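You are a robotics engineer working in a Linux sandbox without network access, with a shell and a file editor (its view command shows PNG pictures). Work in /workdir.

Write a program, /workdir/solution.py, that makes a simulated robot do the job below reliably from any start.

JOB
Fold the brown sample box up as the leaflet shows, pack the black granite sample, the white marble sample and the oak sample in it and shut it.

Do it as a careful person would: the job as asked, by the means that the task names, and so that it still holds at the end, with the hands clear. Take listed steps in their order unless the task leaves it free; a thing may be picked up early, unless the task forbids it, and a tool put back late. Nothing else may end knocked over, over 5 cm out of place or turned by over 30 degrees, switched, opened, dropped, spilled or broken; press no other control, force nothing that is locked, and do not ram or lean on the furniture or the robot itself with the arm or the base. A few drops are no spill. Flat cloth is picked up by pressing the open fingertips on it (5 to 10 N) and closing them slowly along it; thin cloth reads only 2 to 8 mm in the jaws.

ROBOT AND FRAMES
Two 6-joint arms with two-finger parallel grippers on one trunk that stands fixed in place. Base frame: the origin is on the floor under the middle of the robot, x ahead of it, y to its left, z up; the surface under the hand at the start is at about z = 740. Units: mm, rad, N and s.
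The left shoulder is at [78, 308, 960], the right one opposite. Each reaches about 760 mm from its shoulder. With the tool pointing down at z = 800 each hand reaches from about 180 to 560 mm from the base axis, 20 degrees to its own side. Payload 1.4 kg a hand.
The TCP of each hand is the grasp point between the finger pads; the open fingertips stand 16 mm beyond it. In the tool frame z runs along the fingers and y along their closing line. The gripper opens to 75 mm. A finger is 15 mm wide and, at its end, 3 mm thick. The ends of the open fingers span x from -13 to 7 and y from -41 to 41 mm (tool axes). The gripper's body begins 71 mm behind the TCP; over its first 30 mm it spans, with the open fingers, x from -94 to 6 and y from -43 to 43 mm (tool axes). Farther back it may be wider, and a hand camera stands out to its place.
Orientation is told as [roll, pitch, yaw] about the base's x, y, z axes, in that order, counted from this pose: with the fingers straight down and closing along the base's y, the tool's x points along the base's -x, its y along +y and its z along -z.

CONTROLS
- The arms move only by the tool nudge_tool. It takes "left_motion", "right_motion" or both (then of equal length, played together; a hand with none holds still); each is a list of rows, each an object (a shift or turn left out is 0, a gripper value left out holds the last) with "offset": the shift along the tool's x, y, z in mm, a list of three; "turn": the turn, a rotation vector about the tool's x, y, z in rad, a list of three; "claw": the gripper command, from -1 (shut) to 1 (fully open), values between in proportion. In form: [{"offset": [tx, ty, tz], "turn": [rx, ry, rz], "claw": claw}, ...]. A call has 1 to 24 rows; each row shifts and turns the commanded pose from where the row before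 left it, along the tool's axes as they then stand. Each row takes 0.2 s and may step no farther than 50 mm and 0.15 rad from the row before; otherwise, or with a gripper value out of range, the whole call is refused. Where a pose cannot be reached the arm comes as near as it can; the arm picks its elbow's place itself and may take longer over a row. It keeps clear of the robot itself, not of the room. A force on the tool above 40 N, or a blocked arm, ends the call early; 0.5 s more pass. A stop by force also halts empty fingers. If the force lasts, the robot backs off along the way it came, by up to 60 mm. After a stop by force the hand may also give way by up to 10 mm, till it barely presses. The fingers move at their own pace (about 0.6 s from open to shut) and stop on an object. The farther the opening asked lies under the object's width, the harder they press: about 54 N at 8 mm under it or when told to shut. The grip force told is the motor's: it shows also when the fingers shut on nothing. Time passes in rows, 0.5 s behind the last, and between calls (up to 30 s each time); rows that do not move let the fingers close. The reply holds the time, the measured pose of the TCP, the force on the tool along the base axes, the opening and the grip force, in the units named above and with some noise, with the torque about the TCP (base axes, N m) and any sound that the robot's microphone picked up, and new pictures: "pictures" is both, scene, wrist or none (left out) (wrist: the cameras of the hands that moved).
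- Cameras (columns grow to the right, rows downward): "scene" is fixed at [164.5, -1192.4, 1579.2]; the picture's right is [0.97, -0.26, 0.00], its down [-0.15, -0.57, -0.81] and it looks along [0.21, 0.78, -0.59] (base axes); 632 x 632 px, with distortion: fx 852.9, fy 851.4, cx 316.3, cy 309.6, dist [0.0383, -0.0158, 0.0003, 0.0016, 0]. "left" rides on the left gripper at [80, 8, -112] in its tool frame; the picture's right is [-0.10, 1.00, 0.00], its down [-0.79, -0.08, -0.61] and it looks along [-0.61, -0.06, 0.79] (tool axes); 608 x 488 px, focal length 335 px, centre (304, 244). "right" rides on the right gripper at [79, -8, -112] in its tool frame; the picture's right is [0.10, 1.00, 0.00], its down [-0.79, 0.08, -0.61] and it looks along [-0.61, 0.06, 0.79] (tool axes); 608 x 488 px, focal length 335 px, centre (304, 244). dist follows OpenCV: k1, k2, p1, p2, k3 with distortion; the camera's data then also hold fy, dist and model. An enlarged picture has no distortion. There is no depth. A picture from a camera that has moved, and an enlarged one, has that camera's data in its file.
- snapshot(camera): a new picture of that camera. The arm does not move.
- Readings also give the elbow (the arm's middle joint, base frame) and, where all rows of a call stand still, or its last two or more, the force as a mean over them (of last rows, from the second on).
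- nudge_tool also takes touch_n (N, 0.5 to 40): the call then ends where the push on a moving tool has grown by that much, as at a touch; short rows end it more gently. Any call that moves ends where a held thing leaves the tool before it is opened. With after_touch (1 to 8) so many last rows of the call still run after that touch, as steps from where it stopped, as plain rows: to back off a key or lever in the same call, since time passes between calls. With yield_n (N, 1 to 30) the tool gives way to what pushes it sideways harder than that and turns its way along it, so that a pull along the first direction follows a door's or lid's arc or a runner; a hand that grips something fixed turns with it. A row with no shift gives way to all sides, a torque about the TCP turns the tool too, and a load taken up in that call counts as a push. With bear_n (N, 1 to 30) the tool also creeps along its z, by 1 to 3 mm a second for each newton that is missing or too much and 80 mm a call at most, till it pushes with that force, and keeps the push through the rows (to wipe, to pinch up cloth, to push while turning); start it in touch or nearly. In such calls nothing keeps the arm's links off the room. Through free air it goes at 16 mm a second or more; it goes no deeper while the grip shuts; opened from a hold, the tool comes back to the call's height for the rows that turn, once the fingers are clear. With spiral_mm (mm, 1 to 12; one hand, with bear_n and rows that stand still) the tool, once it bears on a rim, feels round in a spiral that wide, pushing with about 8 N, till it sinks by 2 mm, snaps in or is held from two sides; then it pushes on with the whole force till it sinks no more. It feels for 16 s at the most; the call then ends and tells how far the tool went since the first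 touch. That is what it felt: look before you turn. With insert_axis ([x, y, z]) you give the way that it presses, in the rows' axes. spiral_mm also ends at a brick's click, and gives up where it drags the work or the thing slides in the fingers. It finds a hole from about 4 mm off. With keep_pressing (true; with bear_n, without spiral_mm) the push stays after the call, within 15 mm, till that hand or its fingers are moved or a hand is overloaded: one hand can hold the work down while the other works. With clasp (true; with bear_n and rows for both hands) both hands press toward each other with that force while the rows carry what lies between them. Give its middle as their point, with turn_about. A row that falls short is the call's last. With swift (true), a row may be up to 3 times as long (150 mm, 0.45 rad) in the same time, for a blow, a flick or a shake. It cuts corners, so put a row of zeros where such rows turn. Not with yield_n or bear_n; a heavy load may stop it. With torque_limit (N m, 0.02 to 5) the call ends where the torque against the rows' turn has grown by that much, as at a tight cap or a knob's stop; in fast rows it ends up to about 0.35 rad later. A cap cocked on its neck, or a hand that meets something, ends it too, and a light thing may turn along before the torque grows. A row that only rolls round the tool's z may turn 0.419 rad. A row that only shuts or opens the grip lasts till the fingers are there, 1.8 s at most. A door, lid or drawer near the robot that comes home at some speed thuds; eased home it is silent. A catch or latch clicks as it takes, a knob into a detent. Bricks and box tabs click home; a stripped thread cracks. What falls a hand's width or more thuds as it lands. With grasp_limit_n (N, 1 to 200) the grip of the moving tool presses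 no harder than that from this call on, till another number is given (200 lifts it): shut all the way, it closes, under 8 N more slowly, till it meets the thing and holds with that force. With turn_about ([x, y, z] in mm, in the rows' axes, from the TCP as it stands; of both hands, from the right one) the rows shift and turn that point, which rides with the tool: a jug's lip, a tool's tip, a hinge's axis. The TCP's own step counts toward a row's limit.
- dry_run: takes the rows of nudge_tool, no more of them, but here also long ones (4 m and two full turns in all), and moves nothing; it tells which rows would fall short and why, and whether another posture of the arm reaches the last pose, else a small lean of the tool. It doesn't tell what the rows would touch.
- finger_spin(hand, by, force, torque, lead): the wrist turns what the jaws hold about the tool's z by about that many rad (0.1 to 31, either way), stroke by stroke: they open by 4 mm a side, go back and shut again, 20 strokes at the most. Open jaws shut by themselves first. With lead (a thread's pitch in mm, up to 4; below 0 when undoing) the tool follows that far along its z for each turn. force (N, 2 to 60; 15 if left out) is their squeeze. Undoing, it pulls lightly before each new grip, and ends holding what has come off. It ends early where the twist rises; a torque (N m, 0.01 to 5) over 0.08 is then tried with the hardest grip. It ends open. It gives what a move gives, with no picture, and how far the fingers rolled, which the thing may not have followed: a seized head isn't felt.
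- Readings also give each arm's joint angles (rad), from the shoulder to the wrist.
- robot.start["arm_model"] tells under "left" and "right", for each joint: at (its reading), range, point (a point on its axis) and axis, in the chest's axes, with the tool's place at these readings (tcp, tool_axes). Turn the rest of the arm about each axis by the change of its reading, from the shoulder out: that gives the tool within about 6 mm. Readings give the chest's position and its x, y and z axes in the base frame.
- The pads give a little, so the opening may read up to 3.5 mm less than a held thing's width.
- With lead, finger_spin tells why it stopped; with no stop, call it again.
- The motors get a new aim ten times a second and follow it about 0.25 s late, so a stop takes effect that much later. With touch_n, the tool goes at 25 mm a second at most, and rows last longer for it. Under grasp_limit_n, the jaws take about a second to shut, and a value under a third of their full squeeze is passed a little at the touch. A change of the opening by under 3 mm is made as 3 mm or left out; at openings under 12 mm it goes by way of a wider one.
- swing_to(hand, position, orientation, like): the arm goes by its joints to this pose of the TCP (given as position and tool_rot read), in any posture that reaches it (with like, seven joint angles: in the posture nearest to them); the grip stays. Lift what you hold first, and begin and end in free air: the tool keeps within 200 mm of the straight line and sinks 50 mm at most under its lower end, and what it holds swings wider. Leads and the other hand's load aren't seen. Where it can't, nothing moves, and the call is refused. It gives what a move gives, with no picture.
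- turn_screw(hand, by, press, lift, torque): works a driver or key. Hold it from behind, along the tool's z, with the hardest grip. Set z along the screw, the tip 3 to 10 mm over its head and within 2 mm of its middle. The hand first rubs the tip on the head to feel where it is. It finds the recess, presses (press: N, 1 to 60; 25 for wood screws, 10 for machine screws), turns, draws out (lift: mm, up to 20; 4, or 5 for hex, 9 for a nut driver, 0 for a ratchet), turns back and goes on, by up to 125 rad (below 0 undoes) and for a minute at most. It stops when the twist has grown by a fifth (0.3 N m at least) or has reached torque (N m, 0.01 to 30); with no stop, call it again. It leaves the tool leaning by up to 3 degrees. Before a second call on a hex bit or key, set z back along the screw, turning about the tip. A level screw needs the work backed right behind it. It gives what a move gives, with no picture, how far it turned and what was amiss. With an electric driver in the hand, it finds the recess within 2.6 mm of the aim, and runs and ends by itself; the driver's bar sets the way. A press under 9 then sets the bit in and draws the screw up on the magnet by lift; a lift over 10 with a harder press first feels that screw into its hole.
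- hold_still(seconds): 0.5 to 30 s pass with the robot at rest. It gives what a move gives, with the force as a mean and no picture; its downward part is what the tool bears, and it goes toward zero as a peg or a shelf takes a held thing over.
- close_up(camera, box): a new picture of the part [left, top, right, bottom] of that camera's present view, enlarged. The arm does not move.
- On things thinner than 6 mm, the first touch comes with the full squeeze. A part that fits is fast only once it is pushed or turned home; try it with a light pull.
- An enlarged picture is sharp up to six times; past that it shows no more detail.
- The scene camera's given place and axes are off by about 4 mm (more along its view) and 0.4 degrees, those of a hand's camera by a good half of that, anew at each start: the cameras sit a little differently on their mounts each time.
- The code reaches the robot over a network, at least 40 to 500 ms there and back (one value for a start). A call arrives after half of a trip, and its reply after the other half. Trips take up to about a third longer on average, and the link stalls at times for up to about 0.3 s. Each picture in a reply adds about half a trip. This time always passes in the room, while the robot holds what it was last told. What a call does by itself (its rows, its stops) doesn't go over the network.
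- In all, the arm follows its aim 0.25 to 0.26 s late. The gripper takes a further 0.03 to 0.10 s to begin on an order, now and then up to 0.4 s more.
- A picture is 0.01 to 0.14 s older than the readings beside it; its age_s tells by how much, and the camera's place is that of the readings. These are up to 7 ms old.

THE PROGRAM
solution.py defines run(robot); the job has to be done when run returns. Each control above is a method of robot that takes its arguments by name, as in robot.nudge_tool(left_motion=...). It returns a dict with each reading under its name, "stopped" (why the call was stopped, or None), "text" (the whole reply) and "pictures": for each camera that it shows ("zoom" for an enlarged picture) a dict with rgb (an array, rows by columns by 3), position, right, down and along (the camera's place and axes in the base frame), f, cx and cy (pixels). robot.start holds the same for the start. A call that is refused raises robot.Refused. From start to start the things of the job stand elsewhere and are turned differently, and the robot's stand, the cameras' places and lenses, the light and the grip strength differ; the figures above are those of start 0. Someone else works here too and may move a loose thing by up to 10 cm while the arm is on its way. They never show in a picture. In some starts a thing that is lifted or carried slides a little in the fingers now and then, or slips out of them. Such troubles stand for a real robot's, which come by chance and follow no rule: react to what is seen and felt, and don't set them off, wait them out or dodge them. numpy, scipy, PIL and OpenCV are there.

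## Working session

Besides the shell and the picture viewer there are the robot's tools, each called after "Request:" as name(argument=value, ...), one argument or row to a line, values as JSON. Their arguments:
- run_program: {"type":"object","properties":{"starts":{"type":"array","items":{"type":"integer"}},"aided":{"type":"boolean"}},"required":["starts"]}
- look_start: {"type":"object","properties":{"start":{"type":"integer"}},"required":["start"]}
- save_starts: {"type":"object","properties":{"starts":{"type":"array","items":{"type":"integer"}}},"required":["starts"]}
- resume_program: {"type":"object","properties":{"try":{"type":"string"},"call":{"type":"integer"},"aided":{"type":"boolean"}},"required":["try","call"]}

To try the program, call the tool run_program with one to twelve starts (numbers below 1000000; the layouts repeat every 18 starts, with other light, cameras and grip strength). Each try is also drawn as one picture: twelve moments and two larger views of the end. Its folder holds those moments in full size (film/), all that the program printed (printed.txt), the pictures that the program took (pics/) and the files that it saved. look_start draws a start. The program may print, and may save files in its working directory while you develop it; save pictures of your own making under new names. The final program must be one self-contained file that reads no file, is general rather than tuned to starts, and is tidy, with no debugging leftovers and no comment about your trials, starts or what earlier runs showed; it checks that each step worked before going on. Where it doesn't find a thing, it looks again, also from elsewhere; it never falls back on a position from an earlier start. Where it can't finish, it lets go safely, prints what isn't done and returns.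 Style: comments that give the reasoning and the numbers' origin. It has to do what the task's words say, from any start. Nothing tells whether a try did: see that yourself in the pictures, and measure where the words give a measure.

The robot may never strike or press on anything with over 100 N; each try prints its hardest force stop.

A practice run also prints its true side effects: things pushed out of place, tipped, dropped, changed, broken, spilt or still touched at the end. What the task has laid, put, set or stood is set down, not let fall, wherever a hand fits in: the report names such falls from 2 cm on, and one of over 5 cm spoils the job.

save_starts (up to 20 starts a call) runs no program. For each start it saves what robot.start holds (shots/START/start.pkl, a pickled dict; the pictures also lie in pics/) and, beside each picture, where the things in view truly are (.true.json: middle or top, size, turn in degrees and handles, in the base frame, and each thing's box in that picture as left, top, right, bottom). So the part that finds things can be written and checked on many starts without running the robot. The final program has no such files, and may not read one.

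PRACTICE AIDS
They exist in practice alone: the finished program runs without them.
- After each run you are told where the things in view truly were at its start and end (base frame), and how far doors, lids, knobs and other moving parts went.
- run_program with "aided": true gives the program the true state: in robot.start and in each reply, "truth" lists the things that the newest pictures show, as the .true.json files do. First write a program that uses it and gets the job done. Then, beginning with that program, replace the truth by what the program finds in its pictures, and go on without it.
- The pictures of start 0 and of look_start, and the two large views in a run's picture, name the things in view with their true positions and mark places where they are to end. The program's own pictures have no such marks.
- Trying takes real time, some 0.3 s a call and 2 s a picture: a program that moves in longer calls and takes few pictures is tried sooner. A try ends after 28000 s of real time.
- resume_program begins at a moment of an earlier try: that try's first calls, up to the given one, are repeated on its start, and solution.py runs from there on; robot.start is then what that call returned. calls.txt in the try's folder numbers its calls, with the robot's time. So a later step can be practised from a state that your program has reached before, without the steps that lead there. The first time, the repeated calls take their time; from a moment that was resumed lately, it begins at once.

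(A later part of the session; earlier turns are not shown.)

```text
truly, at the end (base frame, mm): brown sample box middle [398.0, -69.0, 741.0], turned -165.0 degrees; black granite sample middle [432.0, 176.0, 762.0], turned -80.0 degrees; brown sample box inside top [399.0, -70.0, 743.0], turned -165.0 degrees; white marble sample middle [516.0, 187.0, 762.0], turned -87.0 degrees; oak sample middle [601.0, 198.0, 762.0], turned -81.0 degrees; brown sample box front wall middle [374.0, 22.0, 761.0], turned to 57.2 degrees (shut 90.0, open 0.0); brown sample box wall top middle [371.0, 36.0, 784.0], turned to 17.0 degrees (shut 90.0, open 0.0); brown sample box inner wall middle [376.0, 14.0, 791.0], turned to 96.2 degrees (shut 90.0, open 0.0); brown sample box back wall middle [426.0, -170.0, 741.0], turned to -0.0 degrees (shut 90.0, open 0.0); brown sample box right front ear middle [315.0, -14.0, 769.0], turned to 98.3 degrees (shut 90.0, open 0.0); brown sample box right back ear middle [353.0, -165.0, 769.0], turned to 84.4 degrees (shut 90.0, open 0.0); brown sample box left back ear middle [485.0, -128.0, 768.0], turned to 87.5 degrees (shut 90.0, open 0.0); brown sample box left front ear middle [441.0, 24.0, 768.0], turned to 88.4 degrees (shut 90.0, open 0.0); brown sample box right side middle [307.0, -93.0, 765.0], turned to 81.3 degrees (shut 90.0, open 0.0); brown sample box left side middle [489.0, -44.0, 765.0], turned to 83.3 degrees (shut 90.0, open 0.0); brown sample box lid middle [451.0, -267.0, 741.0], turned to 0.0 degrees (shut 90.0, open 0.0)
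truly, parts that move: brown sample box right back ear turns from 90 (shut) to 0 (open) degrees: 0 at the start, -0.7 to 152.2 on the way, 84.4 at the end; brown sample box right side turns from 90 (shut) to 0 (open) degrees: 0 at the start, 0 to 134.9 on the way, 81.3 at the end; brown sample box right lid wing turns from 90 (shut) to 0 (open) degrees: 0 at the start, 0 to 0.1 on the way, 0.1 at the end; brown sample box right front ear turns from 90 (shut) to 0 (open) degrees: -0 at the start, -0.8 to 162.3 on the way, 98.3 at the end; brown sample box back wall turns from 90 (shut) to 0 (open) degrees: -0 at the start, -1 to 1 on the way, -0 at the end; brown sample box lid turns from 90 (shut) to 0 (open) degrees: 0 at the start, -0.3 to 0.9 on the way, 0 at the end; brown sample box front wall turns from 90 (shut) to 0 (open) degrees: -0 at the start, -0.1 to 94 on the way, 57.2 at the end; brown sample box inner wall turns from 90 (shut) to 0 (open) degrees: 0 at the start, -0.7 to 132.4 on the way, 96.2 at the end
front wall: the inner wall rests on an ear
upright near side: the move was cut short
front wall: the move was cut short
front wall: the move was cut short
front wall: the move was cut short
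front wall: the move was cut short
front wall: the move was cut short
ERROR Failed('6 tries in a row failed')

start 69: the program ran to its end; ended at 1184 s after 577 calls; force stops 0; side effects: none; picture: runs/076_start69/film.png
truly, at the start (base frame, mm): brown sample box middle [371.0, -75.0, 741.0], turned 152.0 degrees; black granite sample middle [351.0, 228.0, 762.0], turned -115.0 degrees; brown sample box inside top [370.0, -76.0, 743.0], turned 152.0 degrees; white marble sample middle [426.0, 188.0, 762.0], turned -122.0 degrees; oak sample middle [501.0, 148.0, 762.0], turned -116.0 degrees; brown sample box right side middle [270.0, -20.0, 741.0], turned to 0.0 degrees (shut 90.0, open 0.0); brown sample box back wall middle [321.0, -167.0, 741.0], turned to -0.0 degrees (shut 90.0, open 0.0); brown sample box right back ear middle [220.0, -112.0, 741.0], turned to 0.0 degrees (shut 90.0, open 0.0); brown sample box front wall middle [421.0, 18.0, 741.0], turned to -0.0 degrees (shut 90.0, open 0.0); brown sample box right front ear middle [321.0, 75.0, 741.0], turned to -0.0 degrees (shut 90.0, open 0.0); brown sample box left side middle [472.0, -129.0, 741.0], turned to 0.0 degrees (shut 90.0, open 0.0); brown sample box wall top middle [434.0, 42.0, 741.0], turned to -0.0 degrees (shut 90.0, open 0.0); brown sample box left back ear middle [422.0, -221.0, 741.0], turned to 0.0 degrees (shut 90.0, open 0.0); brown sample box lid middle [273.0, -255.0, 741.0], turned to -0.0 degrees (shut 90.0, open 0.0); sample board middle [426.0, 188.0, 746.0], turned -118.0 degrees; brown sample box right lid wing middle [180.0, -208.0, 741.0], turned to 0.0 degrees (shut 90.0, open 0.0)
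truly, at the end (base frame, mm): brown sample box middle [324.0, -24.0, 741.0], turned -176.0 degrees; brown sample box inside top [325.0, -26.0, 743.0], turned -176.0 degrees; sample board middle [426.0, 188.0, 746.0], turned -118.0 degrees; brown sample box back wall middle [330.0, -106.0, 765.0], turned to 87.4 degrees (shut 90.0, open 0.0); brown sample box wall top middle [319.0, 55.0, 789.0], turned to 86.3 degrees (shut 90.0, open 0.0); brown sample box front wall middle [319.0, 58.0, 765.0], turned to 89.4 degrees (shut 90.0, open 0.0); brown sample box right front ear middle [257.0, 50.0, 765.0], turned to 89.6 degrees (shut 90.0, open 0.0); brown sample box inner wall middle [320.0, 51.0, 766.0], turned to 92.8 degrees (shut 90.0, open 0.0); brown sample box lid flap middle [320.0, 46.0, 767.0], turned to 86.1 degrees (shut 90.0, open 0.0); brown sample box lid middle [325.0, -31.0, 787.0], turned to 93.6 degrees (shut 90.0, open 0.0); brown sample box right lid wing middle [237.0, -34.0, 769.0], turned to 88.0 degrees (shut 90.0, open 0.0); brown sample box right side middle [233.0, -30.0, 765.0], turned to 89.3 degrees (shut 90.0, open 0.0); green plug middle [590.0, 525.0, 758.0], turned 176.0 degrees; brown sample box left lid wing middle [411.0, -23.0, 769.0], turned to 90.6 degrees (shut 90.0, open 0.0); brown sample box left side middle [416.0, -18.0, 765.0], turned to 89.3 degrees (shut 90.0, open 0.0); blue plug middle [634.0, 557.0, 758.0], turned 168.0 degrees
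truly, parts that move: brown sample box right side turns from 90 (shut) to 0 (open) degrees: 0 at the start, 0 to 135 on the way, 89.3 at the end; brown sample box back wall turns from 90 (shut) to 0 (open) degrees: -0 at the start, -1 to 90.5 on the way, 87.4 at the end; brown sample box right back ear turns from 90 (shut) to 0 (open) degrees: 0 at the start, -0.7 to 157.1 on the way, 89.4 at the end; brown sample box front wall turns from 90 (shut) to 0 (open) degrees: -0 at the start, -0.1 to 91.9 on the way, 89.4 at the end; brown sample box right front ear turns from 90 (shut) to 0 (open) degrees: -0 at the start, -0.7 to 155.7 on the way, 89.6 at the end; brown sample box left side turns from 90 (shut) to 0 (open) degrees: 0 at the start, 0 to 137.9 on the way, 89.3 at the end; brown sample box wall top turns from 90 (shut) to 0 (open) degrees: -0 at the start, -0 to 88.1 on the way, 86.3 at the end; brown sample box left back ear turns from 90 (shut) to 0 (open) degrees: 0 at the start, -5.1 to 152.3 on the way, 89.4 at the end
DONE

start 70: the program ran to its end; ended at 1188 s after 627 calls; force stops 5, the hardest at 55 N; side effects: none; picture: runs/076_start70/film.png
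truly, at the start (base frame, mm): brown sample box middle [401.0, -45.0, 741.0], turned -164.0 degrees; black granite sample middle [381.0, 309.0, 762.0], turned -100.0 degrees; brown sample box inside top [402.0, -46.0, 743.0], turned -164.0 degrees; white marble sample middle [464.0, 290.0, 762.0], turned -107.0 degrees; oak sample middle [547.0, 270.0, 762.0], turned -101.0 degrees; brown sample box right side middle [291.0, -76.0, 741.0], turned to 0.0 degrees (shut 90.0, open 0.0); brown sample box right front ear middle [261.0, 27.0, 741.0], turned to -0.0 degrees (shut 90.0, open 0.0); sample board middle [464.0, 290.0, 746.0], turned -103.0 degrees; brown sample box front wall middle [373.0, 57.0, 741.0], turned to -0.0 degrees (shut 90.0, open 0.0); brown sample box right back ear middle [319.0, -177.0, 741.0], turned to 0.0 degrees (shut 90.0, open 0.0); brown sample box wall top middle [365.0, 82.0, 741.0], turned to -0.0 degrees (shut 90.0, open 0.0); brown sample box inner wall middle [358.0, 108.0, 741.0], turned to 0.0 degrees (shut 90.0, open 0.0); brown sample box back wall middle [430.0, -146.0, 741.0], turned to -0.0 degrees (shut 90.0, open 0.0); brown sample box left side middle [512.0, -13.0, 741.0], turned to 0.0 degrees (shut 90.0, open 0.0); brown sample box left front ear middle [483.0, 90.0, 741.0], turned to -0.0 degrees (shut 90.0, open 0.0); brown sample box right lid wing middle [357.0, -274.0, 741.0], turned to 0.0 degrees (shut 90.0, open 0.0)
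truly, at the end (base frame, mm): brown sample box middle [321.0, -101.0, 741.0], turned -169.0 degrees; black granite sample middle [381.0, 309.0, 762.0], turned -100.0 degrees; brown sample box inside top [321.0, -103.0, 743.0], turned -169.0 degrees; brown sample box right front ear middle [241.0, -37.0, 769.0], turned to 89.0 degrees (shut 90.0, open 0.0); brown sample box right side middle [228.0, -120.0, 765.0], turned to 82.0 degrees (shut 90.0, open 0.0); brown sample box inner wall middle [302.0, -6.0, 797.0], turned to 76.4 degrees (shut 90.0, open 0.0); brown sample box wall top middle [298.0, 11.0, 780.0], turned to 18.0 degrees (shut 90.0, open 0.0); brown sample box right lid wing middle [259.0, -326.0, 746.0], turned to 0.9 degrees (shut 90.0, open 0.0); brown sample box front wall middle [302.0, -6.0, 759.0], turned to 48.4 degrees (shut 90.0, open 0.0); brown sample box right back ear middle [269.0, -192.0, 768.0], turned to 89.5 degrees (shut 90.0, open 0.0); brown sample box lid flap middle [380.0, -396.0, 749.0], turned to 0.3 degrees (shut 90.0, open 0.0); brown sample box lid middle [361.0, -302.0, 746.0], turned to -0.9 degrees (shut 90.0, open 0.0); brown sample box left front ear middle [370.0, -11.0, 769.0], turned to 88.1 degrees (shut 90.0, open 0.0); brown sample box left side middle [414.0, -83.0, 765.0], turned to 82.1 degrees (shut 90.0, open 0.0); brown sample box back wall middle [342.0, -204.0, 743.0], turned to 2.6 degrees (shut 90.0, open 0.0); brown sample box left back ear middle [404.0, -166.0, 768.0], turned to 86.2 degrees (shut 90.0, open 0.0)
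truly, parts that move: brown sample box right side turns from 90 (shut) to 0 (open) degrees: 0 at the start, 0 to 137.7 on the way, 82 at the end; brown sample box right front ear turns from 90 (shut) to 0 (open) degrees: -0 at the start, -6.6 to 161.5 on the way, 89 at the end; brown sample box front wall turns from 90 (shut) to 0 (open) degrees: -0 at the start, -0.1 to 92 on the way, 48.4 at the end; brown sample box right back ear turns from 90 (shut) to 0 (open) degrees: 0 at the start, -6.6 to 161.1 on the way, 89.5 at the end; brown sample box wall top turns from 90 (shut) to 0 (open) degrees: -0 at the start, -0 to 50.6 on the way, 18 at the end; brown sample box inner wall turns from 90 (shut) to 0 (open) degrees: 0 at the start, -0.6 to 134.4 on the way, 76.4 at the end; brown sample box back wall turns from 90 (shut) to 0 (open) degrees: -0 at the start, -0.8 to 27.4 on the way, 2.6 at the end; brown sample box left side turns from 90 (shut) to 0 (open) degrees: 0 at the start, 0 to 137.3 on the way, 82.1 at the end
front wall: the move was cut short
front wall: the move was cut short
front wall: the move was cut short
front wall: the move was cut short
front wall: the move was cut short
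ERROR Failed('6 tries in a row failed')

start 78: the program ran to its end; ended at 1459 s after 808 calls; force stops 1, the hardest at 54 N; side effects: none; picture: runs/076_start78/film.png
truly, at the start (base frame, mm): brown sample box middle [440.0, -180.0, 741.0], turned 147.0 degrees; black granite sample middle [470.0, 187.0, 762.0], turned 142.0 degrees; brown sample box inside top [439.0, -181.0, 743.0], turned 147.0 degrees; white marble sample middle [415.0, 123.0, 762.0], turned 135.0 degrees; oak sample middle [360.0, 58.0, 762.0], turned 141.0 degrees; sample board middle [415.0, 123.0, 746.0], turned 139.0 degrees; brown sample box right front ear middle [402.0, -27.0, 741.0], turned to -0.0 degrees (shut 90.0, open 0.0); brown sample box right back ear middle [287.0, -205.0, 741.0], turned to 0.0 degrees (shut 90.0, open 0.0); brown sample box right side middle [344.0, -117.0, 741.0], turned to 0.0 degrees (shut 90.0, open 0.0); brown sample box back wall middle [382.0, -268.0, 741.0], turned to -0.0 degrees (shut 90.0, open 0.0); brown sample box right lid wing middle [238.0, -297.0, 741.0], turned to 0.0 degrees (shut 90.0, open 0.0); brown sample box inner wall middle [527.0, -47.0, 741.0], turned to 0.0 degrees (shut 90.0, open 0.0); brown sample box wall top middle [512.0, -69.0, 741.0], turned to -0.0 degrees (shut 90.0, open 0.0); brown sample box front wall middle [498.0, -92.0, 741.0], turned to -0.0 degrees (shut 90.0, open 0.0); brown sample box lid middle [328.0, -352.0, 741.0], turned to -0.0 degrees (shut 90.0, open 0.0); brown sample box left back ear middle [479.0, -330.0, 741.0], turned to 0.0 degrees (shut 90.0, open 0.0)
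truly, at the end (base frame, mm): brown sample box middle [351.0, -83.0, 741.0], turned 177.0 degrees; brown sample box inside top [351.0, -85.0, 743.0], turned 177.0 degrees; brown sample box right back ear middle [282.0, -158.0, 765.0], turned to 89.5 degrees (shut 90.0, open 0.0); brown sample box back wall middle [347.0, -166.0, 765.0], turned to 87.4 degrees (shut 90.0, open 0.0); brown sample box left back ear middle [413.0, -164.0, 765.0], turned to 89.4 degrees (shut 90.0, open 0.0); brown sample box lid middle [351.0, -90.0, 787.0], turned to 93.9 degrees (shut 90.0, open 0.0); brown sample box right lid wing middle [264.0, -84.0, 769.0], turned to 90.7 degrees (shut 90.0, open 0.0); brown sample box right side middle [260.0, -79.0, 765.0], turned to 89.4 degrees (shut 90.0, open 0.0); sample board middle [411.0, 129.0, 746.0], turned 136.0 degrees; brown sample box left lid wing middle [437.0, -91.0, 769.0], turned to 94.5 degrees (shut 90.0, open 0.0); brown sample box left side middle [443.0, -87.0, 765.0], turned to 89.4 degrees (shut 90.0, open 0.0); green plug middle [605.0, 433.0, 758.0], turned -180.0 degrees; brown sample box wall top middle [355.0, -5.0, 789.0], turned to 81.5 degrees (shut 90.0, open 0.0); brown sample box lid flap middle [354.0, -13.0, 766.0], turned to 85.7 degrees (shut 90.0, open 0.0); brown sample box inner wall middle [355.0, -8.0, 766.0], turned to 97.6 degrees (shut 90.0, open 0.0); brown sample box front wall middle [355.0, -1.0, 765.0], turned to 89.4 degrees (shut 90.0, open 0.0)
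truly, parts that move: brown sample box right front ear turns from 90 (shut) to 0 (open) degrees: -0 at the start, -3.6 to 164.6 on the way, 89.6 at the end; brown sample box right back ear turns from 90 (shut) to 0 (open) degrees: 0 at the start, -3.6 to 157.3 on the way, 89.5 at the end; brown sample box right side turns from 90 (shut) to 0 (open) degrees: 0 at the start, 0 to 136.9 on the way, 89.4 at the end; brown sample box back wall turns from 90 (shut) to 0 (open) degrees: -0 at the start, -0.9 to 90.5 on the way, 87.4 at the end; brown sample box right lid wing turns from 90 (shut) to 0 (open) degrees: 0 at the start, 0 to 153.7 on the way, 90.7 at the end; brown sample box inner wall turns from 90 (shut) to 0 (open) degrees: 0 at the start, -0.1 to 123.5 on the way, 97.6 at the end; brown sample box wall top turns from 90 (shut) to 0 (open) degrees: -0 at the start, -0 to 83.1 on the way, 81.5 at the end; brown sample box front wall turns from 90 (shut) to 0 (open) degrees: -0 at the start, -0.1 to 91.9 on the way, 89.4 at the end
front wall: the move was cut short
front wall: the front wall isn't up
front wall: the front wall isn't up
DONE
```

```bash
cd /workdir; cat dev/lg.py | head -30; grep -E "^STEP|site|FAILED|stance|choose|^  look|glance|!" runs/076_start54/log.txt | cut -c1-190 | head -120
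```

```text
import sys,re,glob
# usage: lg.py runglob stepregex [lines-regex] [max]
def blocks(f):
    out=[]
    for l in open(f):
        if l.startswith('STEP') or not out: out.append([])
        out[-1].append(l.rstrip())
    return out
if __name__=='__main__':
    n=0
    for f in sorted(glob.glob('/workdir/runs/%s/log.txt'%sys.argv[1])):
        for b in blocks(f):
            if re.search(sys.argv[2],b[0]):
                print('##',f.split('/')[-2],b[0][5:])
                for l in b[1:]:
                    if len(sys.argv)<4 or re.search(sys.argv[3],l): print(re.sub(r'\s+',' ',re.sub(r' t\d+ ',' ',l)).strip()[:190])
     39 t56   ! left hand out of reach, approached as far as the arm can: row 4 (row 4: the arm would meet the robot's body; s
STEP far side call 80 t136 
    choose right 2 [-15.   0.  -1. -44.]
    glance r [ 1.1 -0.   0.3] 0.99
  look 94 rl [0.99, 0.99] [ 448.  -246.8  -30.7] fs22 | err [3.2 1.6 0.2]  cpu0.5
STEP far side call 94 t173 
    choose right 4 [-15.   0.  -1. -44.]
    glance r [-0.4 -1.1  0.1] 0.99
  look 111 rr [0.98, 0.99] [ 451.7 -246.2  -30.9] fs73 | err [ 1.9  0.3 -0.1] fs-4 cpu0.5
STEP far side call 111 t215 
    choose right 2 [-15.   0.  -1. -44.]
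    glance r [-0.8  0.3 -0.1] 0.98
  look 127 rr [0.97, 0.98] [ 458.9 -248.7  -31.2] fs79 | err [ 2.1 -1.2 -0.3] fs-4 cpu0.5
STEP near side call 127 t250 
    choose right 14 [  0. -15.   1. -44.]
    choose right 4 [  0.  -5.   1. -44.]
  site [ 458.9 -248.7  -31.2] [ 388.9 -188.7  -16.2] [22, 0] [8, 0, 0]
    choose right 5 ('far side', 0, -30, 0, 1)
    glance r [-0.7 -2.7 -0.2] 0.89
  look 139 rr [0.97, 0.99] [ 386.4 -181.1  -16.4] fs79 | err [ 2.6  0.4 -0.5] fs-4 cpu0.5
STEP near side call 139 t271 
    choose right 4 [  0.  -5.   1. -44.]
    glance r [-3.  -0.4  0.1] 0.99
  look 152 rr [0.97, 0.99] [ 392.5 -183.8  -17. ] ns22 | err [ 1.8  0.7 -0.1] fs-3 cpu0.5
STEP near side call 152 t294 
    choose right 6 [ 15.  -5.   1. -44.]
    glance r [-2.2 -0.2 -0.1] 0.98
  look 167 rr [0.96, 0.98] [ 392.7 -182.6  -17.1] ns72 | err [ 1.9  1.9 -0.3] fs-3 ns-4 cpu0.5
STEP near side call 167 t333 
    choose right 9 [  0. -10.   1. -44.]
    glance r [-1.6 -2.1  0.3] 0.99
  look 181 rr [0.98, 0.99] [ 390.3 -181.3  -16.8] ns78 | err [2.6 1.2 0.1] fs-3 ns-4 cpu0.5
STEP far back ear call 181 t367 
    stance right 0
    glance r [-0.8 -1.3 -0. ] 0.98
  look 200 lrr [0.97, 0.95, 0.96] [ 389.  -183.   -17.1] fs75 fbe84 | err [ 1.2 -0.5 -0.2] fs-3 ns-4 cpu0.9
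STEP near back ear call 200 t403 
    stance right 4
    glance r [-0.4  0.4  0.1] 0.92
  look 219 lrr [0.97, 0.97, 0.99] [ 388.2 -182.6  -17.1] ns76 nbe88 | err [ 0.5 -0.1 -0.2] ns-3 cpu0.9
STEP far front ear call 219 t435 
    stance right 32
    glance r [-0.   1.4  0. ] 0.96
  look 238 lrr [0.98, 0.91, 0.95] [ 334.2 -198.3   -7.5] fs79 ffe1 | err [ 2.5  0.2 -0.6] fs-4 ns-3 cpu1.6
STEP far front ear call 238 t472 setbacks 1
    stance left 22
    stance left 19
  site [ 334.2 -198.3   -7.5] [ 354.2 -168.3  -12.5] [51, 6] [0, 0, 78]
    choose right 2 ('far side', 1, 30, 0, 1)
    glance r [-1.7 -0.3 -0.3] 0.96
  look 252 rr [0.97, 0.98] [ 352.3 -167.9  -11.7] fs79 | err [1.5 0.6 0.2] fs-4 ns-3 cpu0.5
STEP far front ear call 252 t498 setbacks 1
    stance left 19
    glance l [-1.   1.1 -0.2] 0.94
     267 t528  r(-45,-242,75.9) e(2,-1,1) w59.6 g0 F-4  box(-139,-31,144)^162 ! heard: thud
  look 281 lrllrl [0.14, 0.8, 0.07, 0.12, 0.1, 0.12] [526.8  32.8  70.2] fs68 ffe109 | err [318.  200.3 -61.9]  cpu29.5
STEP near front ear call 281 t558 
    stance right 474
    stance right 170
    stance right 178
    stance right 134
    stance right 183
    stance right 172
    stance right 178
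    stance right 181
    stance right 156
    stance right 173
    stance right 172
    stance right 163
    stance right 184
    stance right 229
    stance right 179
    stance right 192
    stance right 165
    stance right 154
    stance right 252
    stance right 179
    stance right 171
  site [526.8  32.8  70.2] [ 356.8 -157.2  -14.8] [359, 5] [0, 0, 84]
    choose left 6 ('near side', 0.5, -30, -20, 1)
  look 299 llllr [0.63, 0.44, 0.43, 0.15, 0.23] [473.4 135.5 107.8]  | err [264.6 302.9 -24.3]  cpu22.9
    glance l [-53.4 102.6  37.6] 0.28
  FAILED Moved() ['do_step', 'carry', 'glance']
STEP near front ear call 299 t614 
    stance right 372
    stance left 376
    stance left 358
    stance left 356
    stance left 356
    stance left 325
    stance left 400
    stance left 321
    stance left 346
    stance left 369
    stance left 365
    stance left 358
    stance left 351
    stance left 357
    stance left 357
    stance left 394
    stance left 370
    stance left 392
    stance left 422
    stance left 405
    stance left 393
  site [473.4 135.5 107.8] [ 363.4 -134.5   20.3] [510, 91] [0, 0, 7]
    choose left -2 ('near side', 0, -30, -20, 1)
  look 317 lllrr [0.54, 0.5, 0.43, 0.58, 0.39] [465.8 135.3 107.9]  | err [257.1 302.8 -24.2]  cpu25.3
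    glance l [-7.5 -0.1  0.1] 0.52
  FAILED Moved() ['do_step', 'carry', 'glance']
STEP near front ear call 317 t663 
    stance right 481
    stance left 464
    stance left 504
    stance left 485
    stance left 479
    stance left 443
    stance left 485
    stance left 448
    stance left 464
```

```bash
cd /workdir && python3 dev/lg.py 076_start54 'far front ear' | grep -v stance | head -60
```

```text
## 076_start54 far front ear call 219 t435
221 l(-47,150,70.6) e(-2,0,-6) w60.1 g0 F-2
223 r(55,-57,81.5) e(-77,-189,20) w0.0 g37 F1
224 r(131,132,60.0) e(-2,1,-2) w0.0 g37 F0
glance r [-0. 1.4 0. ] 0.96
226 l(-46,148,16.5) e(-2,-1,3) w60.1 g0 F8
227 l(-46,148,17.5) e(-1,-1,15) w60.3 g1 F12
228 l(-45,155,12.1) e(1,7,-4) w60.3 g1 F16
229 r(51,70,28.3) e(-24,30,4) w0.0 g37 F-2 fs84 ffe2 box(-46,-33,9)^0
230 r(77,38,24.0) e(2,-2,-0) w0.0 g38 F1 box(-46,-33,9)^0
231 r(69,121,24.9) e(1,0,-1) w0.0 g37 F1 box(-49,-33,10)^0
232 r(70,121,72.1) e(1,0,-3) w0.0 g38 F-4 box(-49,-33,10)^0
233 l(-44,148,70.0) e(1,1,-5) w60.1 g0 F-4 box(-49,-33,10)^0
237 r(43,16,102.5) e(-0,0,-4) w74.8 g0 F-1 box(-49,-33,10)^0
look 238 lrr [0.98, 0.91, 0.95] [ 334.2 -198.3 -7.5] fs79 ffe1 | err [ 2.5 0.2 -0.6] fs-4 ns-3 cpu1.6
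## 076_start54 far front ear call 238 t472 setbacks 1
site [ 334.2 -198.3 -7.5] [ 354.2 -168.3 -12.5] [51, 6] [0, 0, 78]
choose right 2 ('far side', 1, 30, 0, 1)
240 l(-135,562,158.1) e(3,-3,-2) w60.1 g0 F1
242 r(105,29,74.3) e(-1,-1,-1) w39.6 g0 F1
glance r [-1.7 -0.3 -0.3] 0.96
244 r(91,29,20.5) e(-4,-1,-1) w39.6 g0 F2
245 r(92,30,17.6) e(-3,0,-4) w2.6 g14 F2 fs79
246 r(107,55,20.0) e(-3,-0,-1) w2.6 g14 F2 fs91 box(14,32,-4)^1
247 r(107,55,20.8) e(-3,-1,-1) w39.6 g0 F2 fs83 box(14,32,-4)^0
248 r(109,56,73.0) e(-1,1,-2) w39.6 g0 F-3 box(14,32,-4)^0
251 r(45,46,106.4) e(-0,0,-1) w74.6 g0 F-1 box(14,32,-4)^0
look 252 rr [0.97, 0.98] [ 352.3 -167.9 -11.7] fs79 | err [1.5 0.6 0.2] fs-4 ns-3 cpu0.5
## 076_start54 far front ear call 252 t498 setbacks 1
254 r(-47,-240,73.8) e(-2,0,1) w59.6 g0 F-0
256 l(138,128,58.2) e(0,-4,-4) w0.0 g41 F0
257 swing
258 l(137,132,56.8) e(-1,-1,-6) w0.0 g41 F-1
glance l [-1. 1.1 -0.2] 0.94
260 r(-45,-240,11.6) e(-2,1,2) w59.6 g0 F3
261 r(-48,-241,-1.7) e(-5,-0,-1) w59.4 g0 F5 box(-19,-5,-1)^34
262 r(-52,-241,-6.3) e(-4,0,-3) w59.4 g0 F8 box(-65,-8,12)^39
263 l(54,63,26.8) e(-21,24,4) w0.0 g42 F2 box(-65,-8,12)^39
264 l(76,40,21.6) e(1,1,-1) w0.0 g41 F2 box(-65,-8,12)^39
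265 l(60,109,22.9) e(-1,2,-2) w0.0 g42 F-2 box(-65,-8,12)^39
266 l(60,108,72.9) e(-0,1,-2) w0.0 g42 F-3 box(-66,-8,12)^39
267 r(-45,-242,75.9) e(2,-1,1) w59.6 g0 F-4 box(-139,-31,144)^162 ! heard: thud
271 l(-1,49,166.4) e(-1,3,7) w74.6 g0 F-4 box(-139,-31,144)^162
274 l(-76,14,239.8) e(-3,2,2) w74.6 g0 F2 box(-139,-31,144)^162
277 r(149,74,129.9) e(-1,-1,-2) w74.6 g0 F-0 box(-139,-30,144)^162
280 l(-116,209,116.6) e(1,2,-0) w74.6 g0 F2 box(-139,-30,144)^162
look 281 lrllrl [0.14, 0.8, 0.07, 0.12, 0.1, 0.12] [526.8 32.8 70.2] fs68 ffe109 | err [318. 200.3 -61.9] cpu29.5
```

View /workdir/runs/076_start54/film.png

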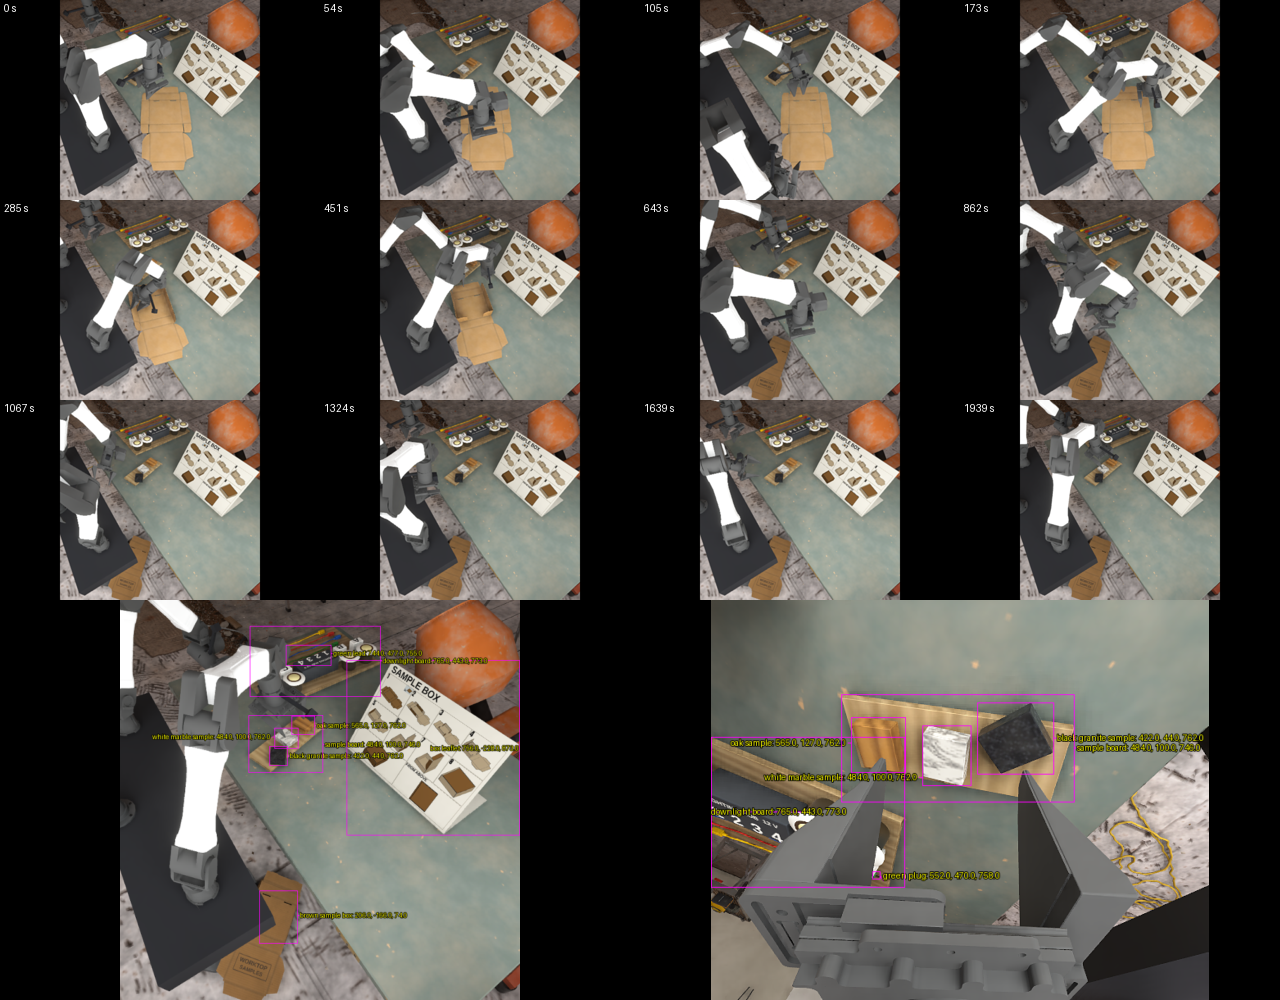

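```bash
cd /workdir && python3 dev/lg.py 076_start68 'front wall|upright' | grep -v "^stance" | cut -c1-170 | head -130
```

```text
## 076_start68 upright near side call 336 t585
choose left 0 ('near side', 1, -30, 0, 1)
338 l(-112,58,78.3) e(4,28,6) w39.8 g0 F-1 box(0,-3,-0)^0
339 l(-118,28,75.5) e(-2,-2,3) w39.8 g0 F-1 box(0,-3,-0)^0
glance l [-1.6 -0.8 -0.2] 0.93
341 l(-101,30,19.7) e(-3,0,-1) w39.8 g0 F2
342 l(-98,27,19.9) e(1,-3,-1) w2.6 g14 F1 ns71
343 l(-88,29,21.9) e(1,-2,0) w2.6 g14 F1 ns92 box(4,1,1)^0
344 l(-90,31,22.6) e(-1,0,1) w39.7 g0 F1 ns80 box(4,1,1)^0
345 l(-88,29,71.9) e(1,-2,-3) w39.7 g0 F-4 box(4,1,1)^0
348 l(-85,23,184.5) e(-2,-1,-1) w74.6 g0 F-4 box(4,1,1)^0
look 349 ll [0.86, 0.99] [ 395.2 -102.9 -6.3] ns77 | err [-0.8 0.7 -0.6] ns-3 nfe3 cpu0.8
## 076_start68 upright far side call 364 t637
choose right 5 ('far side', 0, -30, 0, 1)
366 r(97,-30,71.6) e(-1,0,-4) w40.0 g0 F-1
glance r [ 2.3 -1. -0.3] 0.93
368 r(94,-29,22.2) e(-3,1,2) w40.0 g0 F2 box(-3,-2,0)^0
369 r(94,-28,21.4) e(-3,2,1) w2.6 g15 F3 fs90
370 r(89,-29,22.1) e(1,-1,1) w2.6 g14 F-2 fs92 box(-3,-5,0)^0
371 r(87,-30,16.9) e(-1,-1,-5) w39.7 g0 F-3 fs82 box(-3,-5,0)^0
372 r(91,-27,72.6) e(2,2,-2) w39.7 g0 F-2 box(-3,-5,0)^0
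375 r(28,10,119.0) e(-2,1,-4) w74.6 g0 F-0 box(-3,-5,0)^0
look 376 rr [0.89, 0.99] [ 402.8 -101.4 -6.8] fs79 | err [ 2.7 2.1 -0.1] fs-3 ffe9 ns-3 nfe3 cpu0.8
## 076_start68 front wall call 376 t656
site [ 402.8 -101.4 -6.8] [392.8 -91.4 13.2] [65, 1] [0, 38, 0]
choose right 8 ('near side', 1, -30, 0, -1)
378 r(-107,29,72.8) e(1,-1,-2) w39.7 g0 F-2
glance r [-3.7 0.8 -0.4] 0.95
380 r(-99,29,21.4) e(-3,-1,0) w39.7 g0 F3
381 r(-97,30,21.2) e(-1,0,0) w2.6 g14 F3 ns77
382 r(-96,8,22.1) e(7,3,1) w2.6 g13 F0 ns91 box(1,4,19)^0
383 r(-96,8,22.2) e(7,3,1) w39.7 g0 F-2 ns80 box(1,4,19)^0
384 r(-96,7,74.0) e(6,2,-1) w39.7 g0 F-4 box(1,4,19)^0
387 r(-73,-18,181.9) e(3,4,1) w74.6 g0 F-3 box(1,4,19)^0
look 388 rr [0.92, 0.96] [399.3 -94.5 12. ] ns77 | err [-0.8 2. -0.2] ffe9 ns-3 nfe3 cpu0.8
## 076_start68 front wall call 388 t677
site [399.3 -94.5 12. ] [389.3 -94.5 17. ] [6, 5] [1, 42, 0]
choose right 8 ('near side', 1, -30, 0, -1)
390 r(-112,28,72.6) e(-4,-2,-2) w39.7 g0 F3
glance r [-0.4 -0. -0.4] 0.94
392 r(-100,29,20.2) e(-4,-1,-1) w39.7 g0 F3
393 r(-97,31,19.9) e(-1,1,-1) w2.6 g22 F3 ns77
394 r(-99,23,21.4) e(3,0,-0) w2.6 g22 F-3 ns92 box(-6,-6,5)^1
395 r(-98,23,21.4) e(4,-0,-0) w40.5 g0 F-4 ns80 box(-6,-6,5)^0
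396 r(-96,24,75.0) e(7,1,-0) w40.5 g0 F-3 box(-6,-6,5)^0
399 l(-10,193,158.7) e(-2,-1,-3) w74.6 g0 F1 box(-6,-6,5)^0
look 400 rl [0.92, 0.99] [394.2 -97.7 16.3] ns77 | err [0.1 3.8 0. ] ffe9 ns-3 nfe3 cpu0.8
## 076_start68 front wall call 400 t700
402 r(-48,-14,77.8) e(-48,52,3) w60.5 g0 F1 box(-1,-4,-0)^0
403 r(-0,-64,74.2) e(-0,2,-0) w60.5 g0 F0 box(-1,-4,-0)^0
405 l(-3,187,70.1) e(-3,-1,0) w0.0 g43 F-3 box(-1,-4,-0)^0
glance l [-2.1 -0.6 -0.4] 0.98
407 r(3,-64,11.9) e(0,2,0) w60.5 g0 F2 box(1,-4,0)^0
408 r(5,-64,3.6) e(3,2,3) w60.5 g0 F4 fs77 box(1,-4,0)^0
409 r(8,-64,2.0) e(3,-0,-0) w60.6 g1 F18 box(1,-4,0)^0
410 l(-2,191,7.1) e(-2,-1,0) w0.0 g43 F3 box(1,-4,0)^0
411 l(-1,107,68.4) e(-1,32,44) w56.0 g0 F2 front68 top35 inner8 ffe83 box(1,-4,0)^0
412 l(1,54,56.6) e(1,-21,32) w28.6 g0 F12 front94 top42 inner35 ffe112 ns79 nfe114 box(1,-4,0)^0
414 l(1,64,58.0) e(1,-2,7) w50.7 g0 F11 front92 top26 inner56 fs78 ffe100 nfe100 box(1,-4,0)^0
415 l(1,64,55.1) e(1,-2,3) w50.7 g0 F14 top22 inner67 ffe99 box(1,-4,0)^0
416 l(0,65,52.2) e(0,-2,3) w50.6 g0 F18 top20 inner72 nfe99 box(1,-4,0)^0
417 l(1,63,46.2) e(1,-3,-0) w50.6 g0 F19 front91 top17 inner86 fs80 ffe94 ns80 nfe94 box(1,-4,0)^0
418 l(0,64,40.2) e(0,-3,-0) w50.6 g0 F22 inner94 ffe92 nfe92 box(1,-4,1)^0
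FAILED Failed('the inner wall rests on an ear') ['do_step', 'roll_front']
419 l(-4,83,5.8) e(-4,19,-34) w70.6 g0 F0 front52 top20 inner51 ffe87 nfe90 box(2,-4,1)^0 ! stopped in row 3 (left hand): the force on the tool passed its limit at 145 N 
420 l(-4,85,6.3) e(-1,1,0) w74.6 g0 F-1 box(2,-4,1)^0
421 l(-4,82,114.2) e(0,-1,-6) w74.6 g0 F-2 inner48 box(2,-4,1)^0
422 r(6,-63,3.7) e(0,1,0) w74.6 g0 F2 box(0,-6,0)^0
423 r(7,-65,113.2) e(2,-1,-7) w74.6 g0 F-2 box(0,-6,0)^0
426 swing box(0,-6,0)^0
428 l(84,129,96.1) e(0,2,-4) w74.6 g0 F2 box(0,-6,0)^0
look 429 lrl [0.99, 0.94, 0.99] [ 393.5 -101.3 16.9] front52 top30 inner39 fs77 ns77 | err [-0.6 2.3 0.6] top10 inner-9 ns-3 nfe4 cpu3.6
## 076_start68 upright near side call 429 t756 setbacks 1
choose right 2 ('near side', 1, -30, 0, 1)
430 swing
432 r(-110,27,74.0) e(-1,-3,-1) w39.5 g0 F-2
glance r [ 0.6 0.5 -0.2] 0.91
434 r(-101,30,18.2) e(-5,0,-3) w39.5 g0 F3
435 r(-97,31,18.8) e(-1,1,-2) w2.6 g14 F2 ns77
436 r(-89,30,22.8) e(3,0,1) w2.6 g14 F-1 ns90 box(2,-3,1)^1
437 r(-89,29,22.9) e(2,-0,1) w39.7 g0 F-1 ns80 box(2,-3,1)^0
438 r(-89,30,74.7) e(2,1,-0) w39.7 g0 F-2 box(2,-3,1)^0
441 l(72,111,118.6) e(0,2,-3) w74.6 g0 F3 box(2,-3,1)^0
look 442 rl [0.95, 0.99] [ 397.9 -100.7 17.4] ns77 | err [0.8 2.9 0.1] top10 inner-9 ns-3 nfe4 cpu0.5
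## 076_start68 upright far side call 442 t779
choose right 4 ('far side', 0, -30, 0, -1)
444 l(20,492,159.6) e(-2,-5,-0) w74.6 g0 F2
446 r(97,-30,74.8) e(1,0,-1) w39.7 g0 F0
glance r [1.2 1.1 0. ] 0.97
448 r(92,-31,19.3) e(-4,-1,-2) w39.7 g0 F2 box(-3,-3,-0)^0
449 r(92,-31,15.1) e(-4,-1,-6) w2.6 g14 F3 fs89
450 r(84,-32,15.8) e(-5,-1,-6) w2.6 g14 F-3 fs92 ffe88 box(-9,-3,-0)^0
451 r(86,-32,15.0) e(-3,-1,-6) w39.7 g0 F-2 fs82 ffe87 box(-9,-3,-0)^0
452 r(89,-32,70.5) e(0,-1,-5) w39.7 g0 F-4 box(-9,-3,-0)^0
455 r(31,27,126.2) e(-3,0,-2) w74.6 g0 F-1 box(-9,-3,-0)^0
look 456 rr [0.94, 0.97] [ 392.3 -101.3 17.3] fs79 | err [1.2 4.2 0. ] top10 inner-9 fs-3 ns-3 nfe4 cpu0.5
## 076_start68 front wall call 456 t801 setbacks 1
458 r(-3,-64,73.7) e(-3,2,-2) w59.5 g0 F-2 box(-2,-4,-0)^0
460 l(1,190,67.9) e(1,2,-2) w0.0 g42 F3 box(-2,-4,-0)^0
glance l [ 0.7 -2.5 -0.2] 0.99
462 r(-1,-61,12.9) e(-1,2,-0) w59.5 g0 F4
463 r(-1,-63,5.5) e(-1,0,3) w59.5 g0 F6
464 r(-2,-62,4.1) e(-2,1,-0) w59.5 g0 F17
465 l(-1,193,6.2) e(-1,1,-1) w0.0 g42 F2
466 l(6,78,47.1) e(6,3,23) w56.3 g0 F2 front82 top26 inner58
467 l(6,69,35.0) e(6,-6,11) w31.7 g15 F6 front89 top24 inner102 ffe89 ns83
469 l(4,71,27.1) e(4,1,-2) w44.2 g1 F9 top34 inner99 fs84 ns84
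470 l(6,71,3.4) e(6,-2,-18) w37.8 g3 F6 inner107 fs85 ns85
472 l(5,67,8.0) e(5,-3,-16) w37.1 g12 F-0 top30 inner105
473 l(5,66,10.9) e(5,-1,-13) w42.9 g4 F0 front85 inner93 ! stopped in row 1 (right hand): the force on the tool passed its limit at 40 N (the readings are from after the
FAILED Failed('the move was cut short') ['do_step', 'roll_front', 'seat', 'go', 'play']
474 l(4,70,8.5) e(-1,4,-3) w62.9 g0 F2 front67 top21 inner59 fs82 ffe87 ns80 nfe88
475 l(7,68,112.2) e(1,2,-8) w62.7 g0 F-3 front52
476 r(-1,-62,5.5) e(0,0,0) w74.6 g1 F0
477 r(1,-61,117.3) e(2,1,-3) w74.6 g0 F-3
480 swing
482 r(-196,-229,158.4) e(3,-1,-2) w74.6 g0 F-3
483 swing
485 l(16,95,141.2) e(2,1,-4) w74.9 g0 F2
488 l(59,179,185.5) e(1,5,-1) w74.9 g0 F-1
491 l(22,114,110.5) e(-2,1,-3) w74.9 g0 F-2
494 l(51,106,142.9) e(0,0,-1) w74.9 g0 F-1
look 495 lrllll [0.89, 0.98, 0.99, 0.99, 0.83, 0.96] [ 392.8 -104.5 17.4] front50 top16 inner67 fs80 ns76 | err [1.7 1. 0.1] top-6 inner8 ns-4 nfe5 cpu40.0
## 076_start68 front wall call 495 t874 setbacks 2
497 r(-2,-64,73.8) e(-1,2,-2) w59.5 g0 F2
499 l(-3,114,91.6) e(-3,2,-3) w74.9 g0 F-3
glance l [-0.9 -1.3 -0.5] 0.99
501 r(0,-63,11.9) e(-1,2,-1) w59.5 g0 F3
502 r(-0,-64,5.6) e(-2,1,3) w59.5 g0 F6
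503 r(-1,-62,4.6) e(-1,3,0) w59.4 g0 F16
```

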